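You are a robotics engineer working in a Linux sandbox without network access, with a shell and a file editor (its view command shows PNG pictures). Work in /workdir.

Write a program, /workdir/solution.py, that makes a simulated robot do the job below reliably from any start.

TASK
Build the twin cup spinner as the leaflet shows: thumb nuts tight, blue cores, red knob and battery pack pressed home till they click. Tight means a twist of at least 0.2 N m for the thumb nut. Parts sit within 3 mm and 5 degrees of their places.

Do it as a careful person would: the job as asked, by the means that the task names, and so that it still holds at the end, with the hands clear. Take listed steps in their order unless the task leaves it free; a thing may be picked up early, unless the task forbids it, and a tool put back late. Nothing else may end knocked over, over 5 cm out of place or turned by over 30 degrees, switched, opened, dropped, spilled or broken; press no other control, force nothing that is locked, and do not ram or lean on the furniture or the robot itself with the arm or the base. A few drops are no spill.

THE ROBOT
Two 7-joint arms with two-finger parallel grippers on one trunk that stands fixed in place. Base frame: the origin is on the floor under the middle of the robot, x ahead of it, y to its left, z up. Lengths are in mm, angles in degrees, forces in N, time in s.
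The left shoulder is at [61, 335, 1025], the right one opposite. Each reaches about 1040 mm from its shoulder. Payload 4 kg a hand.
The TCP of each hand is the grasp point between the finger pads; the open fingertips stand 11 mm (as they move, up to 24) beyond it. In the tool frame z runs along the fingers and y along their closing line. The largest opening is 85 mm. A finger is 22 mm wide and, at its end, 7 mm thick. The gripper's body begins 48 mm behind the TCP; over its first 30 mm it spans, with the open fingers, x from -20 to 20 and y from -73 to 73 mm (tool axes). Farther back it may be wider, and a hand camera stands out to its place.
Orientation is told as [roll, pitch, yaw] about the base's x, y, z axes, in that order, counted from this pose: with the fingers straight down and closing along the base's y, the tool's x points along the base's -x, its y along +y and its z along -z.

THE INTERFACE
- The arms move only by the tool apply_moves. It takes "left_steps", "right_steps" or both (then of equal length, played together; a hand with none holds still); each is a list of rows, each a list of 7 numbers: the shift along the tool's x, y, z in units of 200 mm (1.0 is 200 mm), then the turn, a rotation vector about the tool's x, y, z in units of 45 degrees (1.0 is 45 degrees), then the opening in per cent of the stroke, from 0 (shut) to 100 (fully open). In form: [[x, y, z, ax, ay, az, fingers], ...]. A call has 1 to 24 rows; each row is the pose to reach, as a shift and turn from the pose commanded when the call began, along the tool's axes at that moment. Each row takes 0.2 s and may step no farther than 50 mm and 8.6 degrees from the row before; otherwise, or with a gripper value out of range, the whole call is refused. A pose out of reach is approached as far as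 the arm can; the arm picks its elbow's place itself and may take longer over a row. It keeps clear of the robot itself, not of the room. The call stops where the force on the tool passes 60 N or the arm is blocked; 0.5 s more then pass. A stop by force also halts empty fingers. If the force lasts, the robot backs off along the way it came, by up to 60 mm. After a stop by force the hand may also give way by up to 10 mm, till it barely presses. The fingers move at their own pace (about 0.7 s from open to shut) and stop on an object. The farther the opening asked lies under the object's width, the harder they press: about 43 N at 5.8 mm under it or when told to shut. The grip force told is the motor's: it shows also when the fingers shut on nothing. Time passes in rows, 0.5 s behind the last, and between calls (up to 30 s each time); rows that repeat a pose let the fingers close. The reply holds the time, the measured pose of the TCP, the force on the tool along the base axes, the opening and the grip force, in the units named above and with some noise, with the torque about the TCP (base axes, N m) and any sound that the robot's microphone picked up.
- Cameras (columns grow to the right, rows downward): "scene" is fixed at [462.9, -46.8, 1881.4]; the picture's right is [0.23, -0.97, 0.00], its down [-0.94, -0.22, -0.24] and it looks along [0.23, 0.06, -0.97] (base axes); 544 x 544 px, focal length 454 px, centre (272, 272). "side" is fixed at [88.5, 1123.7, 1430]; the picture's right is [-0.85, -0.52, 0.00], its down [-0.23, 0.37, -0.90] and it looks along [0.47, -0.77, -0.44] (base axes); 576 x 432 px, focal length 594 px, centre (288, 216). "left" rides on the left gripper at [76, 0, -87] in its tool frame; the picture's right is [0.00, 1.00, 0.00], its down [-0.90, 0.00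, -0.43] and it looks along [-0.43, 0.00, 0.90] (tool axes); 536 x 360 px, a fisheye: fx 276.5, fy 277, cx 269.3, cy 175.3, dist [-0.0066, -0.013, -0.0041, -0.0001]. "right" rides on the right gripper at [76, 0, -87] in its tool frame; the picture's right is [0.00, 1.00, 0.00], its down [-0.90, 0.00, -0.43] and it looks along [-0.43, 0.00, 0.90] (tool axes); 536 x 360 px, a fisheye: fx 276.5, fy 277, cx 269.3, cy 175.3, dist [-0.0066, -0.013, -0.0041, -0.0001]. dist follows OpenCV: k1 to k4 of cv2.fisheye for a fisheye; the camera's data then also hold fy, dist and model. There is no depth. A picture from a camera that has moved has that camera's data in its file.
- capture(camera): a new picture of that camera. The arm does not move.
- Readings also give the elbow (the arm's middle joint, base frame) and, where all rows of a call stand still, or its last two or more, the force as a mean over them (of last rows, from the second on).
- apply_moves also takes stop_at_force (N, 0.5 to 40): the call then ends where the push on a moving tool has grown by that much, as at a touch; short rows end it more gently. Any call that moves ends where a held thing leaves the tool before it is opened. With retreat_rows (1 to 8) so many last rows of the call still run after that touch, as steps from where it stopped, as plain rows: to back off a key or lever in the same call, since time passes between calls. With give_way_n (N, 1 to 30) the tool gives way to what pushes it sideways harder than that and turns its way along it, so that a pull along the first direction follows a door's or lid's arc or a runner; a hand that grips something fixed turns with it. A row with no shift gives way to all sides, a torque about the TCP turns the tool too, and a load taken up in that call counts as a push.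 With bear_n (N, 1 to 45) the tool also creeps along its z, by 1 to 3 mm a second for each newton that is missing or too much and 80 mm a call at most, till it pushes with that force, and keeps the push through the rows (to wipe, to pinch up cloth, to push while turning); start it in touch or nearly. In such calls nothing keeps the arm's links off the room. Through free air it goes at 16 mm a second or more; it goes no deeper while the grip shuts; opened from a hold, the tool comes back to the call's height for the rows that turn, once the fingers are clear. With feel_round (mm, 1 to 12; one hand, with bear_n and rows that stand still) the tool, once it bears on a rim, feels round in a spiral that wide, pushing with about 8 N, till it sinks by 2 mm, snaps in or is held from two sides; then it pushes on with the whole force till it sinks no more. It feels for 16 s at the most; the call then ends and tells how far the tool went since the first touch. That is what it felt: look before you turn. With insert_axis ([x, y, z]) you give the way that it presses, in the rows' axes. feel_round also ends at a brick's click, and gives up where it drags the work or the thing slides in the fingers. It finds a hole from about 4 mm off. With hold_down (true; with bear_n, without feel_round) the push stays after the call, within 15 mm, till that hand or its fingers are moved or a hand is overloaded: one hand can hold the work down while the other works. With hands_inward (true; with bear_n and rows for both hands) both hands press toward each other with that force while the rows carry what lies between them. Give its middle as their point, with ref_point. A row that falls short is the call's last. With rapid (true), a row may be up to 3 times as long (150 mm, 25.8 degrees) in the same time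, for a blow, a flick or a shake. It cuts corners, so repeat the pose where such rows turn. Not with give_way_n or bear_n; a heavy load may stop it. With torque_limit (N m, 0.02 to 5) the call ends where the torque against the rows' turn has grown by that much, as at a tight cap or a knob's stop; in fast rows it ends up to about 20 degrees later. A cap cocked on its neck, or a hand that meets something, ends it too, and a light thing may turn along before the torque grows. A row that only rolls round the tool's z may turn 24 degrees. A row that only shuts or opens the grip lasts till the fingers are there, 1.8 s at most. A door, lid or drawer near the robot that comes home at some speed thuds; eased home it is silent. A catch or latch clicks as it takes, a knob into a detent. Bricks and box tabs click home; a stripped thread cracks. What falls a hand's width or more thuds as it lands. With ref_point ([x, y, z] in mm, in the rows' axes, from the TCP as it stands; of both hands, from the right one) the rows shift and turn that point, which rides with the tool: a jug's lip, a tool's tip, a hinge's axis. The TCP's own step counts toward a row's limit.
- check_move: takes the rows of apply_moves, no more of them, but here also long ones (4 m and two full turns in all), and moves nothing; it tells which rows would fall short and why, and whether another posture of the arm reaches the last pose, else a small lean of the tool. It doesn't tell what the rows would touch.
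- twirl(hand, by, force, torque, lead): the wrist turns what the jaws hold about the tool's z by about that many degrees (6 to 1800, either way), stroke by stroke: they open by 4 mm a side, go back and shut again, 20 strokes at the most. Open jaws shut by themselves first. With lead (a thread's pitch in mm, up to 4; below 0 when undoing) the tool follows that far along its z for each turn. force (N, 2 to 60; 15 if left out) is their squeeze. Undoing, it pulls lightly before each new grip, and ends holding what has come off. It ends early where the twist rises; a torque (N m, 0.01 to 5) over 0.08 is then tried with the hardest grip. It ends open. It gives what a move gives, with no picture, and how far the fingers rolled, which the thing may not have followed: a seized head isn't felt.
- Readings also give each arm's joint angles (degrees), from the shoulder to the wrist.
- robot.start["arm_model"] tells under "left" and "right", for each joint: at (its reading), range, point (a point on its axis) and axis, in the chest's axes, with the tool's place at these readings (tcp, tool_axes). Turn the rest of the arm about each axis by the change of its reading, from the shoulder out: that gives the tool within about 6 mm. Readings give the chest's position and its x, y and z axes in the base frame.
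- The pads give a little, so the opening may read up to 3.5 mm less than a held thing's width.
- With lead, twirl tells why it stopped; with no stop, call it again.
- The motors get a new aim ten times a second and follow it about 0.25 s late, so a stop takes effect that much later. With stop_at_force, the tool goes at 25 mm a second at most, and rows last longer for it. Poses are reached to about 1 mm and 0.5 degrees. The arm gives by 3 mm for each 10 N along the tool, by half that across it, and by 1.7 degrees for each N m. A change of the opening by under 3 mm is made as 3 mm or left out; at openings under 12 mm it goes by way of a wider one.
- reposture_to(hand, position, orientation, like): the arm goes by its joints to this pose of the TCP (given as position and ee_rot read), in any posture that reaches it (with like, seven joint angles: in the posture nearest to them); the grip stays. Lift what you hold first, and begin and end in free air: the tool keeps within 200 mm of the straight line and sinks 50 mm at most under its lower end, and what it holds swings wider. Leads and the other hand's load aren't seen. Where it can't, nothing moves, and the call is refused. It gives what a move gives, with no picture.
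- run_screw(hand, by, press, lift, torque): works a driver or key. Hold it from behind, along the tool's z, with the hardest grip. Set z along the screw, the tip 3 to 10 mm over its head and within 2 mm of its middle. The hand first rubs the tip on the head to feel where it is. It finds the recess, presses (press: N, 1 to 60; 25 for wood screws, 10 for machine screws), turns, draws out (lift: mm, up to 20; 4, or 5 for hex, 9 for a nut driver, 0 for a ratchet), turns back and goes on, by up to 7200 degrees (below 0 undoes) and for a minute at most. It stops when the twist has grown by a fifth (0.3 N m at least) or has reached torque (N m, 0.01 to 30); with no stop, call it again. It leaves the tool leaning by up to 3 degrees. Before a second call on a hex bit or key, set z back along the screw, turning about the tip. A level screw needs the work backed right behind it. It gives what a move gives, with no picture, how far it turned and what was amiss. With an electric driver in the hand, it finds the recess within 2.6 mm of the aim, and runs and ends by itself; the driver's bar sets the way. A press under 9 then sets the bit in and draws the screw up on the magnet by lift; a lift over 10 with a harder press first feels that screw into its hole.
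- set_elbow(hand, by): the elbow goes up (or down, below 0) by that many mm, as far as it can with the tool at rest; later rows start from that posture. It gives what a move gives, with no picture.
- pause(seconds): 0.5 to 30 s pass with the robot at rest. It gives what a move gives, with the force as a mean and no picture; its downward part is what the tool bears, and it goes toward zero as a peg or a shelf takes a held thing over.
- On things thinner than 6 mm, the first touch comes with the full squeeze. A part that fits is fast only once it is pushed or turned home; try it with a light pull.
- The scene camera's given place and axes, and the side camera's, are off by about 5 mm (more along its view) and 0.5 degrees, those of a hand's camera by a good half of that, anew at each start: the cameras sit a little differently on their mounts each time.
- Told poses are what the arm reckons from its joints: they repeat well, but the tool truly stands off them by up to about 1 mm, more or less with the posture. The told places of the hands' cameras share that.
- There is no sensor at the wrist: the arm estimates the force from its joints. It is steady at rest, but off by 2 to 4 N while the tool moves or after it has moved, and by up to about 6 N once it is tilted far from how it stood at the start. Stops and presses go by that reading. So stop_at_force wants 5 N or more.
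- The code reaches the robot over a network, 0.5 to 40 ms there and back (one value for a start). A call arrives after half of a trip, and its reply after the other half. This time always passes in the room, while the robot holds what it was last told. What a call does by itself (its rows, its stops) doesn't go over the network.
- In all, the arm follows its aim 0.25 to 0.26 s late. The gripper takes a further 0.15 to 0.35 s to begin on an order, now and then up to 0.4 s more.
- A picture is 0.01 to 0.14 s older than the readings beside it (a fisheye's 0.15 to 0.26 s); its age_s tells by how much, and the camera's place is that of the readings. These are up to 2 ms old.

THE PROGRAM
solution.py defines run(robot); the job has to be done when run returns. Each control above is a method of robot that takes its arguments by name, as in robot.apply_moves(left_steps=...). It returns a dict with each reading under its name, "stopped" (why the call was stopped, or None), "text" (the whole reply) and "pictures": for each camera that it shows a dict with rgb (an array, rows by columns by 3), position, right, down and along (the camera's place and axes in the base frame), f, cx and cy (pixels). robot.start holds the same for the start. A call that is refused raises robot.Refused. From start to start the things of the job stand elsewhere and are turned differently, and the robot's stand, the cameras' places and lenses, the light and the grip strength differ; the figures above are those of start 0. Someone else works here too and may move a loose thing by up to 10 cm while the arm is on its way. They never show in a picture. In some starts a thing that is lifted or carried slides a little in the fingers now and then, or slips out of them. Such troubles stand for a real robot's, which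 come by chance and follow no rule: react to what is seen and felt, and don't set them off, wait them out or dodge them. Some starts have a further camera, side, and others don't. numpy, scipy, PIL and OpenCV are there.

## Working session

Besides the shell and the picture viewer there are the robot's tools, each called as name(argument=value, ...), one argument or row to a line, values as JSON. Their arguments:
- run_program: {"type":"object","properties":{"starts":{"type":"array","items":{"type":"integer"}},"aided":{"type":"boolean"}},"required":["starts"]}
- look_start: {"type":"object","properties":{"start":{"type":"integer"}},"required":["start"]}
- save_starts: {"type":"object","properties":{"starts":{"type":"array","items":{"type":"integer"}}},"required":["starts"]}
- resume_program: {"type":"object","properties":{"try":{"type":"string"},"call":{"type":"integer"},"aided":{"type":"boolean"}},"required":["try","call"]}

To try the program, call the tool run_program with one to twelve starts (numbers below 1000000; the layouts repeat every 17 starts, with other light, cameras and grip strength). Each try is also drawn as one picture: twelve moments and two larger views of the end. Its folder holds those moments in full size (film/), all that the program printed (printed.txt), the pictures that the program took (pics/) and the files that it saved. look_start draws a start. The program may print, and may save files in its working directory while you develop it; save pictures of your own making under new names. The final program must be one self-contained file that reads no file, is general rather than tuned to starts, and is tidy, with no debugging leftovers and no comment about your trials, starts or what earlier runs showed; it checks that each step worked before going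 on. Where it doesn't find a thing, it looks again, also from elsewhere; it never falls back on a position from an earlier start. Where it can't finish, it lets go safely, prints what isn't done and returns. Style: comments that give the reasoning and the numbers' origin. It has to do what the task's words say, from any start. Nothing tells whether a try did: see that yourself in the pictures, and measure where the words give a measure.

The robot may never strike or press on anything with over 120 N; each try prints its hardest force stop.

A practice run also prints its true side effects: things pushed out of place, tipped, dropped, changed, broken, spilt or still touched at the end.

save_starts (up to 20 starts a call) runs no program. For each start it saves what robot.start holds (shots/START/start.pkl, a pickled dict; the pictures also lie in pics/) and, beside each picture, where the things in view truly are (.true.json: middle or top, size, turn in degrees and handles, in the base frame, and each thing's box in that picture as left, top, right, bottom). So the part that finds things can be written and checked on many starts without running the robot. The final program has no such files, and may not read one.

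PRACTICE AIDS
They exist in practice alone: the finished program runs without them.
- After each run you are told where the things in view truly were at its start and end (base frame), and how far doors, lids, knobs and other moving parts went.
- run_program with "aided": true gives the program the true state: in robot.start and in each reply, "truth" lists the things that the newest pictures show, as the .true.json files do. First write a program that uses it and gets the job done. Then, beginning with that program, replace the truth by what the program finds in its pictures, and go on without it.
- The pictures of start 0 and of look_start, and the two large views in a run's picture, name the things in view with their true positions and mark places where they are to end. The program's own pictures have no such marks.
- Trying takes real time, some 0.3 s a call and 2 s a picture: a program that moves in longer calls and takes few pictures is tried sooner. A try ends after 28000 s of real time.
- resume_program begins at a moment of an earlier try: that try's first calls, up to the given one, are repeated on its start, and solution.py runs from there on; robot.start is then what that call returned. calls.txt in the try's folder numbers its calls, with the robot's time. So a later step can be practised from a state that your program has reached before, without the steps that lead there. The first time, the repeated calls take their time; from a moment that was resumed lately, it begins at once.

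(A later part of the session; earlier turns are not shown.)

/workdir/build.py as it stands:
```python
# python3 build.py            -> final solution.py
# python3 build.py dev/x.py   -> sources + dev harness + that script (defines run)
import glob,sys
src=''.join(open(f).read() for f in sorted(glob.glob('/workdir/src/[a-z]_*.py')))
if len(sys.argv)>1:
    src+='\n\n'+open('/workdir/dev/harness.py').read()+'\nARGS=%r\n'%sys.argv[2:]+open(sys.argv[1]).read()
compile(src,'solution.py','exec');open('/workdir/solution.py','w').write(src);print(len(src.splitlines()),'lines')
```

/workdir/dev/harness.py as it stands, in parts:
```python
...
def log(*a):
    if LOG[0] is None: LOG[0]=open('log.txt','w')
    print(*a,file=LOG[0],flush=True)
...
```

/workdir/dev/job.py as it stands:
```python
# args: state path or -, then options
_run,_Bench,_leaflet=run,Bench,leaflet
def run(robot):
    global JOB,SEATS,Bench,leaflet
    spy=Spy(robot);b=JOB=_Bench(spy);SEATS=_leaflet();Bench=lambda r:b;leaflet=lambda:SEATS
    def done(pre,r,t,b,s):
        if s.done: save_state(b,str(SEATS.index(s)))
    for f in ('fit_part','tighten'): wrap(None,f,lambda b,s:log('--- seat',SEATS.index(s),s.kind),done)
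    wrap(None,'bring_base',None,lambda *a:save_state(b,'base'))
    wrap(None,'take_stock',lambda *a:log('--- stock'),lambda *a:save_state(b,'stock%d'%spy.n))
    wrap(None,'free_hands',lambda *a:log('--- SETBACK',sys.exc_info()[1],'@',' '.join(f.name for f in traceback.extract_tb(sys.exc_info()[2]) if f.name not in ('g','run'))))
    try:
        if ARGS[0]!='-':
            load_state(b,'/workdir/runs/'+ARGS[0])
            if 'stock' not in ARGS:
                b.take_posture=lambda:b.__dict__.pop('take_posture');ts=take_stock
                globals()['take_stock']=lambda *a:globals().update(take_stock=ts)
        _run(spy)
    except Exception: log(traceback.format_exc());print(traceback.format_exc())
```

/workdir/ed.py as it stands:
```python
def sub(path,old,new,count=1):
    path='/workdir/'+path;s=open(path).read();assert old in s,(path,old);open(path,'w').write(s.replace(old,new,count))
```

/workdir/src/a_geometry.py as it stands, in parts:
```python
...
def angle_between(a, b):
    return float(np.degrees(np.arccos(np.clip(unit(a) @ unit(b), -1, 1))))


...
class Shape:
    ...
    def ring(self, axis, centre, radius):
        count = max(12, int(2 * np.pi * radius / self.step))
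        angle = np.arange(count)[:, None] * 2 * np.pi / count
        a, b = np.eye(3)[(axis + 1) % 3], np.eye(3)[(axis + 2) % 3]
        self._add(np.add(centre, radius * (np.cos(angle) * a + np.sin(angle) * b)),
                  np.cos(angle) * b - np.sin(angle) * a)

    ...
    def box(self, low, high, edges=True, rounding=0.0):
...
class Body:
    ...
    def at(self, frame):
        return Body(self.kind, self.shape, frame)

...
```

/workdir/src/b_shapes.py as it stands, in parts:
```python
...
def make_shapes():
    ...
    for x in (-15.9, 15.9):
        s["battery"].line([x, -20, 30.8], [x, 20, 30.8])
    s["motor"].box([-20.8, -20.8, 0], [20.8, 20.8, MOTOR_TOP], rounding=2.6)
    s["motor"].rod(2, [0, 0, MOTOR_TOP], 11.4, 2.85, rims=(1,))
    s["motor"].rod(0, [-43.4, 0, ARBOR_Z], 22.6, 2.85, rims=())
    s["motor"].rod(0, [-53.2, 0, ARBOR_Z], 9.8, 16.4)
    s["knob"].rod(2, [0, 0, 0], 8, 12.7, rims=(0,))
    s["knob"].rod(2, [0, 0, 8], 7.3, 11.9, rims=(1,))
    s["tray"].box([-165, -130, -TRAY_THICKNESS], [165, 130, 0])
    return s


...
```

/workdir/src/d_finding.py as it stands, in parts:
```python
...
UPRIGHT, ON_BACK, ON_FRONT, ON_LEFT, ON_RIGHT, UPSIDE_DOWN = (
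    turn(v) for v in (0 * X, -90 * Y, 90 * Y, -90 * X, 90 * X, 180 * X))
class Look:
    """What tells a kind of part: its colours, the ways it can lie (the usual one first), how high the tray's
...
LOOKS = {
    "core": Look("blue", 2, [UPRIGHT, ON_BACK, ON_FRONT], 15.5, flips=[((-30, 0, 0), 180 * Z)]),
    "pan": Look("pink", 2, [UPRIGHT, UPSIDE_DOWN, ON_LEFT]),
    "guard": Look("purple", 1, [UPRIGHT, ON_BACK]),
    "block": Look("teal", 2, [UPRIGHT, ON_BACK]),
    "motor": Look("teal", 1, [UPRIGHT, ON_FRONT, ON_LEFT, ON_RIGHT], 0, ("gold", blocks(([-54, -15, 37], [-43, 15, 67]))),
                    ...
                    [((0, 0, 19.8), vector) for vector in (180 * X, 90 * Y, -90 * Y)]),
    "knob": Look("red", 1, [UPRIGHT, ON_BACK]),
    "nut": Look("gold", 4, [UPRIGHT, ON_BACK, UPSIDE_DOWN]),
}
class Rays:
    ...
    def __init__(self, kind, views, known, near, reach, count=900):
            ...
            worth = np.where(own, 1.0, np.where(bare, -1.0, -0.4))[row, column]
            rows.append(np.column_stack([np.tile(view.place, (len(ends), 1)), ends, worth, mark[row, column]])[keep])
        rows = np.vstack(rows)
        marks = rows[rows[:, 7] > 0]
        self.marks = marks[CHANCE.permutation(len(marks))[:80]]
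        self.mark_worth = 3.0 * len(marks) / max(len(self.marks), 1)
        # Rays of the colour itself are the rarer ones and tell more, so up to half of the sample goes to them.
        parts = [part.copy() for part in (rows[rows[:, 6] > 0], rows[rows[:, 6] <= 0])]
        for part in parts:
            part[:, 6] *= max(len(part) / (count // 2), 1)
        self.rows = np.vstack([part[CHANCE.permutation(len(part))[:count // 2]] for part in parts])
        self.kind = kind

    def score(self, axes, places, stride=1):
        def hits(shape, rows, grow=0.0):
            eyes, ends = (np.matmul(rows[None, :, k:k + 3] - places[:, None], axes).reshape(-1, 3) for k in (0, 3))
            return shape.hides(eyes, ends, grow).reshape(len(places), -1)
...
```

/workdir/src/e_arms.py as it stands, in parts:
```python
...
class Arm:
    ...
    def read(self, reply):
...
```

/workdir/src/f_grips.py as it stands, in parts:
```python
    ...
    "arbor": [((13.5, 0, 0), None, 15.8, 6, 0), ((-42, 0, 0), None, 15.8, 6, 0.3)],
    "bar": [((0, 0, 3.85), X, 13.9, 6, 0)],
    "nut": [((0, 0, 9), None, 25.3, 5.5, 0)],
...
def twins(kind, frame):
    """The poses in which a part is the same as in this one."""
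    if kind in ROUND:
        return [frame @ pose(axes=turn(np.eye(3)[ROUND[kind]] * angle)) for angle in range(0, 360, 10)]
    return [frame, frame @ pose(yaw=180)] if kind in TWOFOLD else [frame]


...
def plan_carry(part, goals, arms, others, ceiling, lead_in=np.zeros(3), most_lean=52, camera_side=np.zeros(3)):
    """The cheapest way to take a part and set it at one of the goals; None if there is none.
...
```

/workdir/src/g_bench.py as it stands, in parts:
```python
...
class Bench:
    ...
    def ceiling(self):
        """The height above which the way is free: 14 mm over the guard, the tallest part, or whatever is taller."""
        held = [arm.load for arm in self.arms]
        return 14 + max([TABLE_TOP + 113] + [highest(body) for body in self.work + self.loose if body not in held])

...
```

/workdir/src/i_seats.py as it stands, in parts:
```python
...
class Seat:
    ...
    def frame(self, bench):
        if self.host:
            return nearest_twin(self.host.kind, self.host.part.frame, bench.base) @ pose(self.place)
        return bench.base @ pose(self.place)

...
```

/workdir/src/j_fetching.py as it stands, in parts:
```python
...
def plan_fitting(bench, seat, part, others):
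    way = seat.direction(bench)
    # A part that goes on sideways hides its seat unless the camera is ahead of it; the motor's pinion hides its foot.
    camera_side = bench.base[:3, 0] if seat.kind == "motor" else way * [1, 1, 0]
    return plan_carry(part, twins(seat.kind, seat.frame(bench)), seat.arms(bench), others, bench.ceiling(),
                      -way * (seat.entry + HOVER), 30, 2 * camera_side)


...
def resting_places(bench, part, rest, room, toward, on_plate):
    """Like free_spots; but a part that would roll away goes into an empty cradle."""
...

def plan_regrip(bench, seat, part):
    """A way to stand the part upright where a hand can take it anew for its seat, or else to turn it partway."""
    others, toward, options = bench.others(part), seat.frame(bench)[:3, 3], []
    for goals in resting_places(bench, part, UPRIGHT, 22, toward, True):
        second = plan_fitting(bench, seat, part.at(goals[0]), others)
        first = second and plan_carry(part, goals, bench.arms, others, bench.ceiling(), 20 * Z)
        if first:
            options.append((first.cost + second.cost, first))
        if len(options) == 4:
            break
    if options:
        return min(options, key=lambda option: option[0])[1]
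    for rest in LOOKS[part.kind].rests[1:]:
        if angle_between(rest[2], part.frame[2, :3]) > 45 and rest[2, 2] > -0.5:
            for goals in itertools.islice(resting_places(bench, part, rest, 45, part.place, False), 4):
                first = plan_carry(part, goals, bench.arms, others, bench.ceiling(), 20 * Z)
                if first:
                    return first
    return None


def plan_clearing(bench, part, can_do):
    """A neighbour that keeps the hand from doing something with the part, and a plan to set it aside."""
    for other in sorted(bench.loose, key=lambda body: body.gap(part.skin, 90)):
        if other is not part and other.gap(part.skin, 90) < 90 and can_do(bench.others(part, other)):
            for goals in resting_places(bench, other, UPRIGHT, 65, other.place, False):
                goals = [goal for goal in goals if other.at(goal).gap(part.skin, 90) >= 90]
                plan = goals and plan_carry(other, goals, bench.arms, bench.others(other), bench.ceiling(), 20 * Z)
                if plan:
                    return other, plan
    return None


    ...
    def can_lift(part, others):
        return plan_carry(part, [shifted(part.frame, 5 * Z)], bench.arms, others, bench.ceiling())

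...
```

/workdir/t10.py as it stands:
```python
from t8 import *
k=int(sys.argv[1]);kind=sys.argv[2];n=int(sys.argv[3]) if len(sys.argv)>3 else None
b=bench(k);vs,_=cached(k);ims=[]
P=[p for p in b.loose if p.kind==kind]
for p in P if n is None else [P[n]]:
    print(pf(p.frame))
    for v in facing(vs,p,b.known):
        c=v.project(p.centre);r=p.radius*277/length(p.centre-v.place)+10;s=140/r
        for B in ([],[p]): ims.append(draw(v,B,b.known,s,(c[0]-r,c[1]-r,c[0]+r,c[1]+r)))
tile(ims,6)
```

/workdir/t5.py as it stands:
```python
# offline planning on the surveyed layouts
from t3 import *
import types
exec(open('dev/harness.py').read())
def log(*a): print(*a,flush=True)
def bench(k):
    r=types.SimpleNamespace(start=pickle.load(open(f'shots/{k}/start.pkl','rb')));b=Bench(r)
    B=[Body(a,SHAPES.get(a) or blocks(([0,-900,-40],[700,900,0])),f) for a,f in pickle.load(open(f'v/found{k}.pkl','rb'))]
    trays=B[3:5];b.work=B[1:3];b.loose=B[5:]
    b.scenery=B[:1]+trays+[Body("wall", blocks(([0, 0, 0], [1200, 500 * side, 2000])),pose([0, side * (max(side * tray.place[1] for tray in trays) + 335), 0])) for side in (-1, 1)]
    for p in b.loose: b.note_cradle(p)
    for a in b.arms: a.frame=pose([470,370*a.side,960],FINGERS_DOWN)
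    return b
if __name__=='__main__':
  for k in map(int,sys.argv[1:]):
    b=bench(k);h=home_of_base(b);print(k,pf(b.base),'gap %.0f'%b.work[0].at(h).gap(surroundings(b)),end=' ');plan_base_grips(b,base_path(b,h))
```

View /workdir/v/a.png

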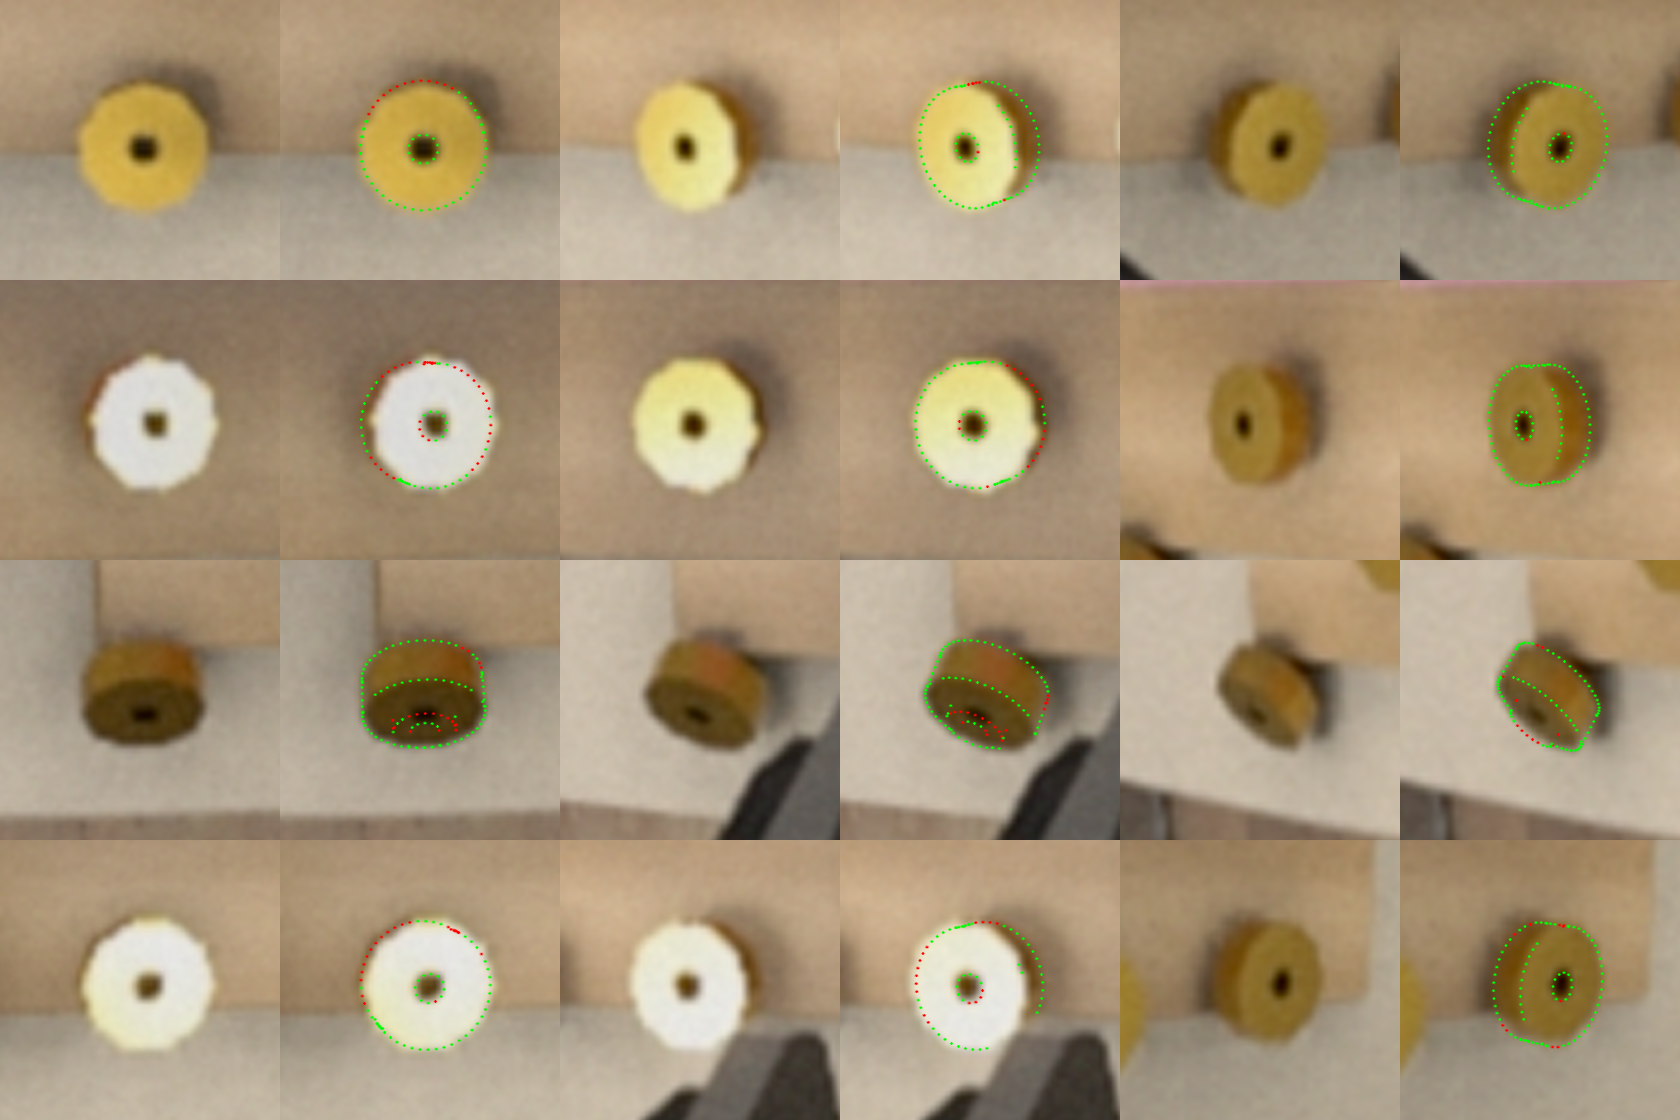

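```bash
cd /workdir && cat > /tmp/e3.py <<'EOF'
from ed import sub
sub('src/f_grips.py','''    "bar": [((0, 0, 3.85), X, 13.9, 6, 0)],''','''    "bar": [((0, y, 3.85), X, 13.9, 6, abs(y) / 40) for y in (0, 24, -24, 48, -48)],''')
sub('src/d_finding.py','''    "knob": Look("red", 1, [UPRIGHT, ON_BACK]),
    "nut": Look("gold", 4, [UPRIGHT, ON_BACK, UPSIDE_DOWN]),''','''    "knob": Look("red", 1, [UPRIGHT, ON_BACK], flips=[((0, 0, 7.6), 180 * X)]),
    "nut": Look("gold", 4, [UPRIGHT, ON_BACK, UPSIDE_DOWN], flips=[((0, 0, 9), 180 * X)]),''')
sub('src/b_shapes.py','''    s["tray"].box(''','''    s["knob"].ring(2, [0, 0, 0], 3.0)
    s["tray"].box(''')
s=open('src/j_fetching.py').read()
a=s.index('def plan_regrip');b=s.index('def plan_clearing')
s=s[:a]+'''def plan_standing(bench, seat, part, others, enough=4):
    """A way to stand the part upright where a hand can take it anew for its seat; the best of the first few found."""
    options = []
    for goals in resting_places(bench, part, UPRIGHT, 22, seat.frame(bench)[:3, 3], True):
        first = plan_carry(part, goals, bench.arms, others, bench.ceiling(), 20 * Z)
        second = first and plan_fitting(bench, seat, part.at(first.goal), others)
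        if second:
            options.append((first.cost + second.cost, first))
        if len(options) == enough:
            break
    return min(options, key=lambda option: option[0])[1] if options else None


def plan_staging(bench, seat, part):
    """A way to lay the part in the open, so turned that it can be stood upright from there."""
    others = bench.others(part)
    rests = [rest for rest in LOOKS[part.kind].rests if rest[2, 2] > -0.5]
    for rest in sorted(rests, key=lambda rest: angle_between(rest[2], part.frame[2, :3]))[:2]:
        for goals in itertools.islice(resting_places(bench, part, rest, 45, np.array([670, -100, 0]), False), 5):
            # The hand has to come from the side of the part's top, which is easiest if that faces the robot.
            for goal in sorted(goals, key=lambda goal: goal[0, 2])[:5]:
                same = twins(part.kind, goal)
                first = plan_carry(part, same, bench.arms, others, bench.ceiling(), 20 * Z)
                if first and plan_standing(bench, seat, part.at(goal), others, 1):
                    return first
    return None


'''+s[b:]
s=s.replace('''    for part in parts:
        plan = can_lift(part, bench.others(part)) and plan_regrip(bench, seat, part)
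        if plan:
            return part, plan, False
    for part in parts:
        clearing = (plan_clearing(bench, part, lambda others: plan_fitting(bench, seat, part, others))
                    or plan_clearing(bench, part, lambda others: can_lift(part, others)))
        if clearing:''','''    free = [part for part in parts if can_lift(part, bench.others(part))]
    for part in free:
        plan = plan_standing(bench, seat, part, bench.others(part)) or plan_staging(bench, seat, part)
        if plan:
            return part, plan, False
    for part in parts:
        clearing = (plan_clearing(bench, part, lambda others: plan_fitting(bench, seat, part, others))
                    or plan_clearing(bench, part, lambda others: can_lift(part, others)))
        if clearing:''')
open('src/j_fetching.py','w').write(s)
EOF
PYTHONPATH=. python3 /tmp/e3.py; cat t4.py; export OMP_NUM_THREADS=1;  python3 t10.py 6 knob; (timeout 400 python3 t6.py 8 -v > v/o1.txt 2>&1 &  timeout 400 python3 t6.py 5 12 13 > v/o2.txt 2>&1; wait; cat v/o1.txt v/o2.txt)
```

```text
from t3 import *
def report(k,kinds=None):
    vs,known=cached(k);T=truth(k);t=time.time();out=str(k)
    for kind,look in LOOKS.items():
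        for n in range(look.count):
            b=find(kind,vs,known)
            if b is None: out+=f' | {kind} NONE';continue
            s=support(b,facing(vs,b,known),known);known.append(b);tt=[np.array(x['centre'])-b.centre for x in T if kind in x['name'].split()[-1]]
            e=min(tt,key=length) if tt else None;tilt=angle_between(b.frame[:3,2],Z)
            if (tt and length(e)<3.2 or kind in ('nut','knob','battery')) and s>.66 and tilt<1 and (kind not in ('arbor','core','gear') or b.frame[1,0]<0): continue
            out+=' | %s %s yaw %.0f tilt %.0f sup %.2f'%(kind,('err %.0f %.0f %.0f'%tuple(e)) if tt and length(e)<15 else b.centre.round().astype(int),bearing(b.frame[:3,0]),tilt,s)
    pickle.dump([(b.kind,b.frame) for b in known],open(f'v/found{k}.pkl','wb'));print(out,'%.0fs'%(time.time()-t),flush=True)
if __name__=='__main__':
    for k in map(int,sys.argv[1:]): report(k)
[ 544.53 -216.52  746.67] y-14.2 t32.5
== 8 home y 26
pan [ l c1.2 w56 0/-87 0/-90] 1s
pan [ l c2.9 w2 3/-90 3/-90] 1s
block [ r c0.7 w14 5/0 5/0] 0s
block [ r c0.7 w14 5/0 5/0] 0s
arbor [ l c1.7 w16 20/-90 0/-90] 3s
arbor [ l c3.4 w16 10/-90 0/-90] 2s
bar [ r c3.0 w14 0/0 0/0] 2s
bar [guard->[ 793. -432.  740.] r c1.2 w13 15/-0 15/-0] [ r c3.0 w14 0/0 0/0] 4s
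nut [ l c1.2 w25 0/-58 0/-70] 10s
nut [ l c1.2 w25 0/-36 0/-70] 9s
nut [ l c2.5 w25 10/-60 10/-90] 7s
nut [ l c2.5 w25 16/-66 0/-70] 6s
gear [ r c-0.8 w62 0/89 0/90] 1s
gear [ r c-1.1 w62 0/90 0/90] 0s
core [ l c-1.1 w56 0/-90 0/-90] 0s
core [ l c-1.1 w56 0/-90 0/-90] 0s
battery [battery->[ 766. -180.  764.] r c0.8 w48 5/-3 5/0] [battery->[ 711. -180.  748.] l c9.2 w48 45/0 45/180] [ r c0.8 w48 0/-0 0/90] 15s
motor [ r c0.2 w42 10/89 10/-90] 0s
knob [ r c1.5 w25 0/-31 0/-20] 3s
guard [ r c1.5 w13 15/-0 15/0] 0s
== 5 home y 125
bar [guard->[ 782. -372.  740.] r c0.9 w13 10/-0 10/-0] [ r c3.0 w14 0/-0 0/0] 5s
battery [battery->[768. -79. 764.] r c2.6 w48 3/11 15/-120] [battery->[711. -96. 748.] r c9.7 w48 45/60 45/180] [ r c1.0 w48 0/-0 0/90] 6s
== 12 home y -7
bar [guard->[ 782. -528.  740.] r c1.2 w13 15/3 15/-0] [ r c3.0 w14 0/3 0/0] 4s
battery [motor->[ 756. -152.  740.] r c1.5 w42 10/-51 10/30] [battery->[822. -10. 756.] r c8.2 w40 29/-81 25/-120] [battery->[ 606. -372.  748.] r c9.6 w48 40/-30 50/-120] [ r c0.9 w48 0/60 0/90] 43s
== 13 home y 29
bar [guard->[ 828. -444.  740.] r c1.7 w13 20/7 20/-0] [ r c3.0 w14 0/7 0/0] 5s
battery [battery->[769. -79. 756.] r c2.9 w40 10/17 10/-30] [battery->[ 735. -192.  748.] r c8.7 w48 45/60 45/-90] [ r c1.1 w48 0/90 0/90] 12s
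```

```bash
cd /workdir && python3 build.py dev/job.py - && (export OMP_NUM_THREADS=1; nohup sh -c 'nice python3 t4.py 0 1 2 3 4 5 6 7 8 9 10 11 12 13 14 15 16 > v/f.txt 2>&1; nice python3 t6.py 0 1 2 3 4 6 7 9 10 11 14 15 16 > v/p.txt 2>&1' >/dev/null 2>&1 &)
```

```text
2425 lines
```

run_program(
  starts=[18,20,22],
)

```text
start 18: the program ran to its end; ended at 1832 s after 821 calls; force stops 0; side effects: none; picture: runs/032_start18/film.png
truly, at the start (base frame, mm): spinner base middle [722.0, -71.0, 790.0], turned 5.0 degrees; pink drip pan middle [633.0, 355.0, 757.0], turned -85.0 degrees; bearing block middle [762.0, -236.0, 778.0], turned -89.0 degrees; clamp bar middle [763.0, -336.0, 762.0], turned -89.0 degrees; white arbor middle [793.0, 302.0, 771.0], turned -112.0 degrees; yellow gear middle [627.0, -245.0, 796.0], turned 94.0 degrees; pink drip pan middle [644.0, 225.0, 757.0], turned -85.0 degrees; bearing block middle [762.0, -286.0, 778.0], turned -89.0 degrees; clamp bar middle [763.0, -383.0, 762.0], turned -89.0 degrees; white arbor middle [848.0, 307.0, 771.0], turned -109.0 degrees; yellow gear middle [627.0, -309.0, 796.0], turned 93.0 degrees; spinner motor middle [557.0, -462.0, 791.0], turned 60.0 degrees; gear guard middle [766.0, -441.0, 801.0], turned -89.0 degrees; blue cup core middle [713.0, 356.0, 792.0], turned 170.0 degrees; blue cup core middle [723.0, 237.0, 792.0], turned 169.0 degrees; thumb nut middle [583.0, 246.0, 755.0], turned -82.0 degrees
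truly, at the end (base frame, mm): spinner base middle [598.0, -27.0, 790.0], turned -90.0 degrees; pink drip pan middle [553.0, 76.0, 765.0], turned -89.0 degrees; bearing block middle [599.0, 7.0, 786.0], turned -90.0 degrees; clamp bar middle [598.0, 7.0, 820.0], turned -90.0 degrees; white arbor middle [553.0, -6.0, 808.0], turned 1.0 degrees; yellow gear middle [645.0, -103.0, 807.0], turned -3.0 degrees; pink drip pan middle [643.0, 77.0, 765.0], turned -90.0 degrees; bearing block middle [599.0, -73.0, 786.0], turned -90.0 degrees; clamp bar middle [763.0, -383.0, 762.0], turned -89.0 degrees; white arbor middle [643.0, -6.0, 808.0], turned 1.0 degrees; yellow gear middle [555.0, -104.0, 807.0], turned 0.0 degrees; spinner motor middle [598.0, -126.0, 799.0], turned -90.0 degrees; gear guard middle [600.0, -103.0, 809.0], turned -90.0 degrees; blue cup core middle [552.0, 96.0, 808.0], turned -179.0 degrees; blue cup core middle [642.0, 96.0, 808.0], turned 169.0 degrees; thumb nut middle [522.0, 7.0, 831.0], turned -131.0 degrees
Setback: the bar does not sit in its place
Setback: the fingers can't get at the bar
Setback: the fingers can't get at the bar
Setback: the fingers can't get at the bar
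Setback: the nut is not where it was seen
Setback: a move was stopped: stopped in row 4 (right hand): the held thing left the tool; the commanded pose is now the measured one
Not done: bar

start 20: the program ran to its end; ended at 2059 s after 905 calls; force stops 0; side effects: none; picture: runs/032_start20/film.png
truly, at the start (base frame, mm): spinner base middle [690.0, 35.0, 790.0], turned 7.0 degrees; pink drip pan middle [627.0, 497.0, 757.0], turned -82.0 degrees; bearing block middle [775.0, -138.0, 778.0], turned -94.0 degrees; clamp bar middle [769.0, -238.0, 762.0], turned -94.0 degrees; white arbor middle [790.0, 454.0, 771.0], turned -110.0 degrees; yellow gear middle [640.0, -137.0, 796.0], turned 89.0 degrees; pink drip pan middle [645.0, 368.0, 757.0], turned -82.0 degrees; bearing block middle [772.0, -188.0, 778.0], turned -94.0 degrees; clamp bar middle [766.0, -285.0, 762.0], turned -94.0 degrees; white arbor middle [844.0, 462.0, 771.0], turned -107.0 degrees; yellow gear middle [636.0, -202.0, 796.0], turned 89.0 degrees; spinner motor middle [629.0, -313.0, 791.0], turned -94.0 degrees; gear guard middle [765.0, -343.0, 801.0], turned -94.0 degrees; blue cup core middle [707.0, 503.0, 792.0], turned 179.0 degrees; blue cup core middle [724.0, 384.0, 792.0], turned 7.0 degrees; thumb nut middle [730.0, 460.0, 755.0], turned 22.0 degrees
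truly, at the end (base frame, mm): spinner base middle [599.0, 84.0, 790.0], turned -89.0 degrees; pink drip pan middle [551.0, 186.0, 765.0], turned -89.0 degrees; bearing block middle [598.0, 119.0, 786.0], turned -89.0 degrees; clamp bar middle [598.0, 119.0, 820.0], turned -88.0 degrees; white arbor middle [553.0, 104.0, 808.0], turned 1.0 degrees; yellow gear middle [645.0, 9.0, 807.0], turned -177.0 degrees; pink drip pan middle [642.0, 189.0, 765.0], turned -89.0 degrees; bearing block middle [600.0, 38.0, 786.0], turned -89.0 degrees; clamp bar middle [766.0, -285.0, 762.0], turned -94.0 degrees; white arbor middle [643.0, 106.0, 808.0], turned 1.0 degrees; yellow gear middle [555.0, 7.0, 807.0], turned -178.0 degrees; spinner motor middle [601.0, -16.0, 799.0], turned -89.0 degrees; gear guard middle [601.0, 9.0, 809.0], turned -89.0 degrees; blue cup core middle [552.0, 206.0, 808.0], turned 15.0 degrees; blue cup core middle [641.0, 208.0, 808.0], turned 30.0 degrees; thumb nut middle [676.0, 41.0, 831.0], turned -22.0 degrees
Setback: a move was stopped: stopped in row 19 (right hand): the held thing left the tool; the commanded pose is now the measured one
Setback: the guard is not where it was seen
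Setback: the fingers can't get at the bar
Setback: the fingers can't get at the bar
Setback: the fingers can't get at the bar
Setback: a nut won't come tight
Setback: the fingers met something on their way in
Not done: bar

start 22: the program ran to its end; ended at 1790 s after 953 calls; force stops 0; side effects: none; picture: runs/032_start22/film.png
truly, at the start (base frame, mm): spinner base middle [693.0, 102.0, 790.0], turned -165.0 degrees; pink drip pan middle [633.0, 525.0, 757.0], turned -88.0 degrees; bearing block middle [763.0, -80.0, 778.0], turned -90.0 degrees; clamp bar middle [763.0, -180.0, 762.0], turned -90.0 degrees; white arbor middle [790.0, 465.0, 771.0], turned -113.0 degrees; yellow gear middle [628.0, -87.0, 796.0], turned 95.0 degrees; pink drip pan middle [637.0, 395.0, 757.0], turned -88.0 degrees; bearing block middle [763.0, -130.0, 778.0], turned -90.0 degrees; clamp bar middle [763.0, -227.0, 762.0], turned -90.0 degrees; white arbor middle [845.0, 466.0, 771.0], turned -111.0 degrees; yellow gear middle [628.0, -152.0, 796.0], turned 95.0 degrees; spinner motor middle [628.0, -264.0, 791.0], turned -90.0 degrees; gear guard middle [765.0, -285.0, 801.0], turned -90.0 degrees; blue cup core middle [713.0, 522.0, 792.0], turned 0.0 degrees; blue cup core middle [717.0, 402.0, 792.0], turned 115.0 degrees; thumb nut middle [721.0, 477.0, 755.0], turned -148.0 degrees
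truly, at the end (base frame, mm): spinner base middle [600.0, 125.0, 790.0], turned -90.0 degrees; pink drip pan middle [556.0, 229.0, 765.0], turned -90.0 degrees; bearing block middle [600.0, 80.0, 786.0], turned -90.0 degrees; clamp bar middle [600.0, 160.0, 820.0], turned -89.0 degrees; white arbor middle [555.0, 147.0, 808.0], turned 1.0 degrees; yellow gear middle [645.0, 50.0, 807.0], turned -178.0 degrees; pink drip pan middle [645.0, 229.0, 765.0], turned -90.0 degrees; bearing block middle [600.0, 160.0, 786.0], turned -90.0 degrees; clamp bar middle [600.0, 79.0, 820.0], turned -90.0 degrees; white arbor middle [645.0, 148.0, 808.0], turned 0.0 degrees; yellow gear middle [555.0, 50.0, 807.0], turned 180.0 degrees; spinner motor middle [600.0, 26.0, 799.0], turned -90.0 degrees; gear guard middle [600.0, 50.0, 809.0], turned -90.0 degrees; blue cup core middle [554.0, 249.0, 808.0], turned 2.0 degrees; blue cup core middle [645.0, 249.0, 808.0], turned 169.0 degrees; thumb nut middle [524.0, 80.0, 831.0], turned 89.0 degrees
Setback: the bar does not sit in its place
Setback: the bar does not sit in its place
Setback: the fingers closed on 0 mm, which is not the bar
Setback: the fingers closed on 0 mm, which is not the bar
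Setback: the nut is not where it was seen
Setback: the nut is not where it was seen
Setback: the motor is not seen in the hand
Not done: bar
```

```bash
cd /workdir; cat > lg.sh <<'EOF'
# compact log: lg.sh run_dir_prefix [from-pattern] [to-pattern] [width]
f=$(ls -d /workdir/runs/$1*|head -1)/log.txt
grep -v -E '^  view|^review|^work|^load|^plan|reposture' $f | grep -v -E '^  #[0-9]+ t[0-9]+ [0-9]+ [lr]  .* w [0-9.]+ $' | awk '/^--- stock/{s=1} /^--- (seat|SETB)/{s=0} !(s&&/^(measure|TROUBLE in measure|   [a-z])/)' | sed -n "/${2:-.}/,/${3:-XXXX}/p" | sed 's/stopped in row/row/; s/ (right hand)//; s/ (left hand)//; s/; the commanded pose is now the measured one//; s/  */ /g' | cut -c1-${4:-200}
EOF
sh lg.sh 032_start18 'seat 6 bar' 'seat 8' | head -60; cat v/f.txt v/p.txt | cut -c1-250
```

```text
--- seat 6 bar
 #178 t288 6 r stop=10 763.8 -335.6 784.8 | 0.1 -0.3 -179.2 F -1.3 0.4 0.4 w 27.6 
sight bar left 41.38 [-1.19 -1.14 0. ] [-0.37 0.09 -0.35]
sight bar left 31.79 [ 0.36 -0.21 -0. ] [ 0.07 -0.03 -0.32]
 #188 t302 14 r stop=8 598.8 7.9 843.6 | -0.2 -0.3 -179.3 F -1.9 1.4 2.7 w 14.0 row 14: FORCE; 
measure bar left 0.90 [0.75 0.06 0. ] [-0.07 0.06 0.14] 0.77/91
sight bar left 0.90 [0.75 0.06 0. ] [-0.07 0.06 0.14]
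measure bar left 2.87 [0.53 0.02 0. ] [-0.05 0.09 -0.01] 0.75/142
TROUBLE in fit_part the bar does not sit in its place
--- SETBACK the bar does not sit in its place @ build fit_part
--- stock
survey 0s base [599.02 -27.24 756.17] y-89.6 t0.2 
=== STATE stock222 call 222 t 339 real 707
--- seat 6 bar
measure bar left 1.05 [0.47 0.1 0. ] [-0.1 0.02 -0.07] 0.81/110
measure bar left 1.10 [ 0.47 -0.13 0. ] [-0.03 0.03 -0.04] 0.82/110
 #228 t361 6 l stop=10 598.0 7.0 845.2 | 0.0 0.1 -179.6 F 0.5 2.3 0.1 w 28.1 
 #230 t364 5 l stop=8 599.0 6.5 845.3 | 0.0 0.2 -179.6 F 1.2 1.7 1.2 w 14.0 row 5: FORCE; 
measure bar left -0.72 [0.04 0.06 0. ] [-0.01 -0. -0.04] 0.79/88
sight bar left -0.72 [0.04 0.06 0. ] [-0.01 -0. -0.04]
measure bar left 0.27 [0.17 0.18 0. ] [ 0.04 0.01 -0.14] 0.83/110
=== STATE 6 call 235 t 369 real 757
--- seat 7 bar
TROUBLE in fit_part the fingers can't get at the bar
--- SETBACK the fingers can't get at the bar @ build fit_part take_in_place
--- stock
survey 0s base [598.84 -27.71 756.3 ] y-89.6 t0.0 
=== STATE stock264 call 264 t 410 real 837
--- seat 7 bar
TROUBLE in fit_part the fingers can't get at the bar
--- SETBACK the fingers can't get at the bar @ build fit_part take_in_place
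--- stock
survey 0s base [598.67 -27.3 756.3 ] y-89.6 t0.0 
=== STATE stock293 call 293 t 462 real 918
--- seat 7 bar
TROUBLE in fit_part the fingers can't get at the bar
--- SETBACK the fingers can't get at the bar @ build fit_part take_in_place
--- stock
survey 0s base [598.87 -27.39 756.3 ] y-89.6 t0.0 
=== STATE stock322 call 322 t 509 real 995
--- seat 8 nut
0 | battery [ 556 -341  764] yaw 161 tilt 90 sup 0.89 32s
1 | battery [ 572 -362  779] yaw 91 tilt 100 sup 0.66 | nut [532 349 749] yaw 60 tilt 11 sup 0.81 34s
2 | battery [ 613 -376  764] yaw -141 tilt 90 sup 0.86 | nut err -1 -1 0 yaw -100 tilt 43 sup 0.86 28s
3 | core err -0 -0 1 yaw -82 tilt 0 sup 0.60 | core err -1 -0 1 yaw -81 tilt 0 sup 0.61 | battery [ 568 -346  764] yaw -79 tilt 90 sup 0.85 | nut [533 448 748] yaw 134 tilt 15 sup 0.85 27s
4 | nut err 0 -0 -0 yaw 155 tilt 43 sup 0.91 23s
5 | battery [ 523 -250  761] yaw -1 tilt 77 sup 0.87 77s
6 | motor err 1 -1 0 yaw -92 tilt 0 sup 0.65 | gear err -0 1 0 yaw -92 tilt 0 sup 0.62 | battery [ 541 -380  764] yaw 64 tilt 90 sup 0.77 | knob [ 541 -216  754] yaw -63 tilt 40 sup 0.78 | nut [539 181 750] yaw 88 tilt 38 sup 0.86 22s
7 | battery [ 546 -253  764] yaw -73 tilt 90 sup 0.85 19s
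8 | battery [ 553 -369  764] yaw -141 tilt 90 sup 0.89 | nut err -0 -1 -0 yaw 141 tilt 18 sup 0.88 20s
9 | battery [ 549 -157  764] yaw 174 tilt 90 sup 0.90 | knob [529 -61 752] yaw -14 tilt 24 sup 0.87 | nut [550 382 751] yaw 63 tilt 42 sup 0.89 | nut err 0 -5 -3 yaw -108 tilt 139 sup 0.74 23s
10 | bar err -1 -0 1 yaw -90 tilt 0 sup 0.66 | nut [562 351 749] yaw -8 tilt 16 sup 0.87 23s
11 | battery [ 557 -289  764] yaw 4 tilt 90 sup 0.90 27s
12 | battery [ 543 -441  764] yaw 177 tilt 108 sup 0.89 | knob [ 533 -261  752] yaw 116 tilt 21 sup 0.89 29s
13 | gear err -1 -0 0 yaw -83 tilt 0 sup 0.66 | battery [ 574 -319  764] yaw 78 tilt 90 sup 0.83 22s
14 | guard err 0 -2 -0 yaw 88 tilt 0 sup 0.63 | battery [ 551 -269  764] yaw -105 tilt 90 sup 0.84 | knob [ 531 -326  753] yaw -178 tilt 21 sup 0.79 29s
15 | battery [ 553 -372  762] yaw -87 tilt 92 sup 0.80 | nut err -1 -1 1 yaw 151 tilt 15 sup 0.88 24s
16 | nut err 0 -1 -0 yaw -45 tilt 44 sup 0.83 38s
== 0 home y 29
bar [guard->[ 780. -468.  740.] r c0.8 w13 10/-0 10/-0] [ r c2.4 w14 0/-0 0/0] 5s
battery [battery->[ 696. -192.  748.] l c10.2 w48 45/-92 45/180] [ r c1.1 w48 0/0 0/90] 4s
== 1 home y -28
bar [guard->[ 770. -540.  740.] r c1.3 w13 15/1 15/-30] [ r c3.0 w14 0/1 0/0] 4s
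battery [battery->[ 745. -139.  764.] r c2.3 w40 16/-91 0/-30] [battery->[ 700. -252.  748.] r c8.5 w32 45/60 45/-90] [ r c1.0 w48 0/0 0/90] 7s
== 2 home y -4
bar [guard->[ 794. -144.  740.] r c1.2 w13 15/3 15/30] [ r c2.5 w14 0/3 0/0] 4s
nut [ l c5.2 w25 17/13 30/-120] 1s
battery [battery->[803.  17. 756.] r c7.9 w48 25/102 25/60] [battery->[ 735. -252.  748.] r c9.0 w48 40/60 50/-90] [ r c1.2 w48 0/90 0/90] 42s
== 3 home y 80
bar [guard->[ 817. -396.  740.] r c1.2 w13 15/-4 15/-0] [ r c3.0 w14 0/-3 0/0] 5s
battery [battery->[790. -72. 756.] r c12.1 w40 45/114 45/-90] [battery->[ 723. -144.  748.] l c8.9 w48 45/0 45/180] [ r c1.0 w48 0/-0 0/90] 11s
== 4 home y -10
bar [guard->[ 770. -540.  740.] r c1.3 w13 15/-0 15/-30] [ r c3.0 w14 0/0 0/0] 6s
nut [ r c5.7 w25 22/-23 30/-10] 1s
== 6 home y -13
bar [guard->[ 794. -540.  740.] r c1.8 w13 20/-2 20/-30] [ r c3.0 w14 0/-2 0/0] 5s
battery [battery->[ 747. -228.  748.] r c8.0 w48 50/-146 40/90] [ r c0.8 w48 0/90 0/90] 2s
== 7 home y 74
bar [guard->[ 817. -396.  740.] r c1.2 w13 15/-0 15/-0] [ r c3.0 w14 0/-0 0/0] 4s
battery [battery->[ 712. -144.  748.] l c7.6 w48 45/-96 45/180] [ r c1.1 w48 0/-0 0/90] 3s
== 9 home y 131
bar [guard->[ 770. -372.  740.] r c0.9 w13 10/-0 10/-0] [ r c3.0 w14 0/-0 0/0] 5s
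nut [ l c6.9 w25 21/-20 30/80] 1s
nut [nut->[773. -90. 761.] l c10.8 w25 49/95 30/60] [nut->[711. -72. 748.] r c11.9 w25 50/60 40/-80] [ r c1.4 w25 0/-30 0/-10] 150s
battery [battery->[ 594. -204.  748.] l c7.3 w48 50/-175 40/-90] [ r c0.7 w48 0/90 0/90] 2s
== 10 home y 125
bar [guard->[ 768. -372.  740.] r c0.8 w13 10/-0 10/-0] [ r c3.0 w14 0/0 0/0] 4s
== 11 home y 14
bar [guard->[ 782. -540.  740.] r c1.3 w13 15/-0 15/-30] [ r c3.0 w14 0/-0 0/0] 5s
battery [battery->[ 733. -151.  756.] r c2.4 w40 5/50 5/-30] [battery->[ 548. -180.  740.] r c10.5 w48 45/60 45/-90] [ l c0.7 w48 5/-90 5/-90] 14s
== 14 home y 83
bar [guard->[ 817. -396.  740.] r c1.2 w13 15/-2 15/-0] [ r c3.0 w14 0/-2 0/0] 4s
battery [battery->[ 712. -144.  748.] l c7.7 w48 50/-93 40/180] [ r c1.0 w48 0/-0 0/90] 3s
== 15 home y 77
bar [guard->[ 756. -408.  740.] r c0.8 w13 10/-0 10/-0] [ r c3.0 w14 0/-0 0/0] 4s
battery [battery->[764. -72. 756.] r c3.6 w40 4/88 20/-90] [battery->[ 708. -144.  748.] l c12.3 w48 40/0 50/180] [ r c1.1 w48 0/-0 0/90] 5s
== 16 home y 86
bar [guard->[ 805. -384.  740.] r c1.2 w13 15/-2 15/-0] [ r c2.3 w14 0/-2 0/0] 4s
```

```bash
cd /workdir && sh lg.sh 032_start20 'seat 6 bar' 'seat 8' | head -40; echo; sh lg.sh 032_start22 'seat 6 bar' 'seat 8' | head -70
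```

```text
--- seat 6 bar
 #232 t378 7 r stop=10 767.3 -237.2 783.9 | 0.0 5.0 176.4 F -0.6 1.3 1.2 w 27.5 
sight bar left 40.21 [0.85 1.35 0. ] [ 0.14 0.09 -0.19]
sight bar left 31.39 [ 0.24 -0.63 0. ] [-0.51 0.18 0.32]
 #242 t392 15 r stop=8 595.7 119.1 842.5 | 0.0 5.0 -178.3 F -2.3 1.2 5.9 w 13.9 
measure bar left 0.24 [-0.54 -0.18 0. ] [-0.07 -0.04 0.28] 0.76/90
sight bar left 0.24 [-0.54 -0.18 0. ] [-0.07 -0.04 0.28]
measure bar left -0.36 [-0.47 -0.15 0. ] [-0.05 -0.03 0.3 ] 0.77/110
=== STATE 6 call 248 t 397 real 800
--- seat 7 bar
TROUBLE in review the guard is not where it was seen
TROUBLE in fit_part the guard is not where it was seen
--- SETBACK the guard is not where it was seen @ build fit_part fetch take review
--- stock
survey 0s base [599.66 84.01 756.37] y-88.6 t0.0 
=== STATE stock281 call 281 t 438 real 877
--- seat 7 bar
TROUBLE in fit_part the fingers can't get at the bar
--- SETBACK the fingers can't get at the bar @ build fit_part take_in_place
--- stock
survey 0s base [599.7 83.92 756.37] y-88.6 t0.0 
=== STATE stock310 call 310 t 488 real 954
--- seat 7 bar
TROUBLE in fit_part the fingers can't get at the bar
--- SETBACK the fingers can't get at the bar @ build fit_part take_in_place
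--- stock
survey 0s base [599.42 83.76 756.37] y-88.6 t0.0 
=== STATE stock339 call 339 t 536 real 1037
--- seat 7 bar
TROUBLE in fit_part the fingers can't get at the bar
--- SETBACK the fingers can't get at the bar @ build fit_part take_in_place
--- stock
survey 0s base [599.53 84.13 756.37] y-88.6 t0.0 
=== STATE stock368 call 368 t 584 real 1129
--- seat 8 nut

--- seat 6 bar
 #184 t310 6 r stop=10 738.0 -180.3 785.1 | -0.3 5.2 179.9 F -0.5 -1.2 -0.1 w 28.1 
sight bar left 38.29 [-2.36 -1.16 0. ] [-0.09 0.06 -0.37]
sight bar left 33.14 [ 0.63 -0.37 0. ] [-0.21 0.05 0.16]
 #194 t323 15 r stop=8 574.2 160.9 856.9 | 0.0 5.5 -179.5 F 0.2 -1.0 -1.4 w 14.0 row 9: FORCE; 
measure bar left 8.76 [ 0.32 -0.1 0. ] [-0.09 -0.02 -0.08] 0.55/82
sight bar left 8.76 [ 0.32 -0.1 0. ] [-0.09 -0.02 -0.08]
 #196 t328 1 r bear_n=9 feel_round=3 575.3 160.0 843.2 | -0.3 1.3 -179.3 F 1.4 -0.9 0.1 w 14.0 row 1: it sank and bears again, or is held from two sides
 >> ['the right tool went since the first touch: [0.8, -0.9, -13.4]']
measure bar left 0.20 [-0.24 0.02 0. ] [-0.04 -0.02 0.28] 0.82/73
sight bar left 0.20 [-0.24 0.02 0. ] [-0.04 -0.02 0.28]
 #198 t330 4 r stop=8 575.3 160.0 843.1 | -0.4 1.2 -179.3 F 0.0 -2.4 6.9 w 14.0 
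measure bar left 0.11 [-0.16 0.04 -0. ] [ 0.02 -0.01 0.3 ] 0.81/73
sight bar left 0.11 [-0.16 0.04 -0. ] [ 0.02 -0.01 0.3 ]
measure bar left -0.13 [-0.16 0.1 0. ] [ 0.05 -0.01 0.23] 0.71/104
=== STATE 6 call 204 t 336 real 722
--- seat 7 bar
 #209 t347 6 r stop=10 762.9 -284.6 863.9 | 0.2 10.2 -179.9 F -0.3 -1.6 0.3 w 27.2 
 #216 t358 11 r stop=6 780.3 -372.5 857.2 | 0.0 10.3 -180.0 F 0.4 -1.4 2.6 w 14.0 
 #224 t368 6 r stop=10 738.9 -226.3 784.7 | -0.1 0.0 -179.9 F 0.0 -0.9 -0.5 w 28.1 
sight bar left 39.15 [ 1.32 -0.33 0. ] [-0.04 -0.25 -0.18]
sight bar left 32.83 [0.15 0.21 0. ] [-0.19 0.33 -0.17]
 #234 t382 14 r stop=8 577.2 80.5 846.1 | -0.2 1.0 -179.6 F 0.0 -0.5 -0.8 w 14.0 row 14: FORCE; 
measure bar left 2.34 [-0.48 0.04 0. ] [ 0.11 -0.02 0.02] 0.69/74
sight bar left 2.34 [-0.48 0.04 0. ] [ 0.11 -0.02 0.02]
 #236 t391 1 r bear_n=9 feel_round=3 576.8 78.9 842.9 | -0.9 -0.2 -179.8 F 1.0 -0.3 -2.0 w 14.0 row 1: it sank and bears again, or is held from two sides
 >> ['the right tool went since the first touch: [-0.8, -1.7, -3.3]']
measure bar left 0.72 [0.71 0.07 0. ] [0.11 0.07 0.03] 0.71/74
sight bar left 0.72 [0.71 0.07 0. ] [0.11 0.07 0.03]
 #238 t393 4 r stop=8 577.3 79.0 842.8 | -0.9 -0.2 -179.8 F 0.3 -1.2 -0.7 w 14.0 row 4: FORCE; 
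measure bar left 1.65 [0.66 0.03 0. ] [ 0.11 0.04 -0.03] 0.71/74
sight bar left 1.65 [0.66 0.03 0. ] [ 0.11 0.04 -0.03]
measure bar left 6.63 [ 0.58 -0.06 -0. ] [-0.04 0.02 -0.12] 0.74/118
TROUBLE in fit_part the bar does not sit in its place
--- SETBACK the bar does not sit in its place @ build fit_part
--- stock
survey 0s base [600.1 125.09 756.97] y-89.8 t0.1 
=== STATE stock272 call 272 t 429 real 913
--- seat 7 bar
measure bar left 4.31 [ 0.62 -0.03 0. ] [ 0.1 0.01 -0.02] 0.72/111
measure bar left 6.01 [ 0.54 -0.06 0. ] [ 0.01 0.05 -0.03] 0.69/109
 #278 t451 6 l stop=10 599.5 79.4 844.7 | 0.1 0.5 -179.9 F -0.3 0.2 -0.1 w 28.4 
 #280 t453 6 l stop=8 600.4 79.0 845.4 | 0.1 0.5 -179.9 F -0.3 0.3 -0.5 w 14.0 row 3: FORCE; 
measure bar left 0.63 [ 0.78 0.09 -0. ] [ 0.06 0.04 -0.02] 0.71/91
sight bar left 0.63 [ 0.78 0.09 -0. ] [ 0.06 0.04 -0.02]
measure bar left 6.39 [ 0.52 -0.06 -0. ] [-0.08 0.08 -0.08] 0.70/110
TROUBLE in fit_part the bar does not sit in its place
--- SETBACK the bar does not sit in its place @ build fit_part
--- stock
survey 0s base [600.07 125.01 756.73] y-89.8 t0.2 
=== STATE stock314 call 314 t 488 real 1009
--- seat 7 bar
measure bar left 5.95 [ 0.62 -0.1 0. ] [ 0.04 0.03 -0.09] 0.71/110
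measure bar left 10.35 [ 0.4 -0.06 0. ] [-0.02 0.05 -0.17] 0.68/110
 #320 t507 6 l stop=10 600.3 80.2 849.1 | 0.3 0.3 -179.6 F -0.4 1.3 0.1 w 28.4 
TROUBLE in fit_part the fingers closed on 0 mm, which is not the bar
--- SETBACK the fingers closed on 0 mm, which is not the bar @ build fit_part take_in_place take
 #324 t512 7 l stop=15 599.8 79.5 884.8 | 0.3 0.4 -179.6 F -1.4 0.9 -1.6 w 0.0 
--- stock
survey 0s base [600.45 125.46 756.43] y-89.7 t0.2 
=== STATE stock353 call 353 t 542 real 1108
--- seat 7 bar
measure bar left 7.36 [ 0.59 -0.15 0. ] [-0.02 0.03 -0.21] 0.71/110
measure bar left 12.11 [ 0.37 -0.08 0. ] [-0.1 0.05 -0.21] 0.67/110
 #359 t561 6 l stop=10 599.7 79.6 850.5 | 0.0 -0.2 -179.9 F -1.5 2.3 0.7 w 27.6 
TROUBLE in fit_part the fingers closed on 0 mm, which is not the bar
--- SETBACK the fingers closed on 0 mm, which is not the bar @ build fit_part take_in_place take
 #363 t567 8 l stop=15 599.9 79.2 886.0 | 0.0 -0.2 -179.9 F -1.7 1.2 -2.6 w 0.0 
--- stock
survey 0s base [599.88 125.04 756.47] y-89.7 t0.2 
```

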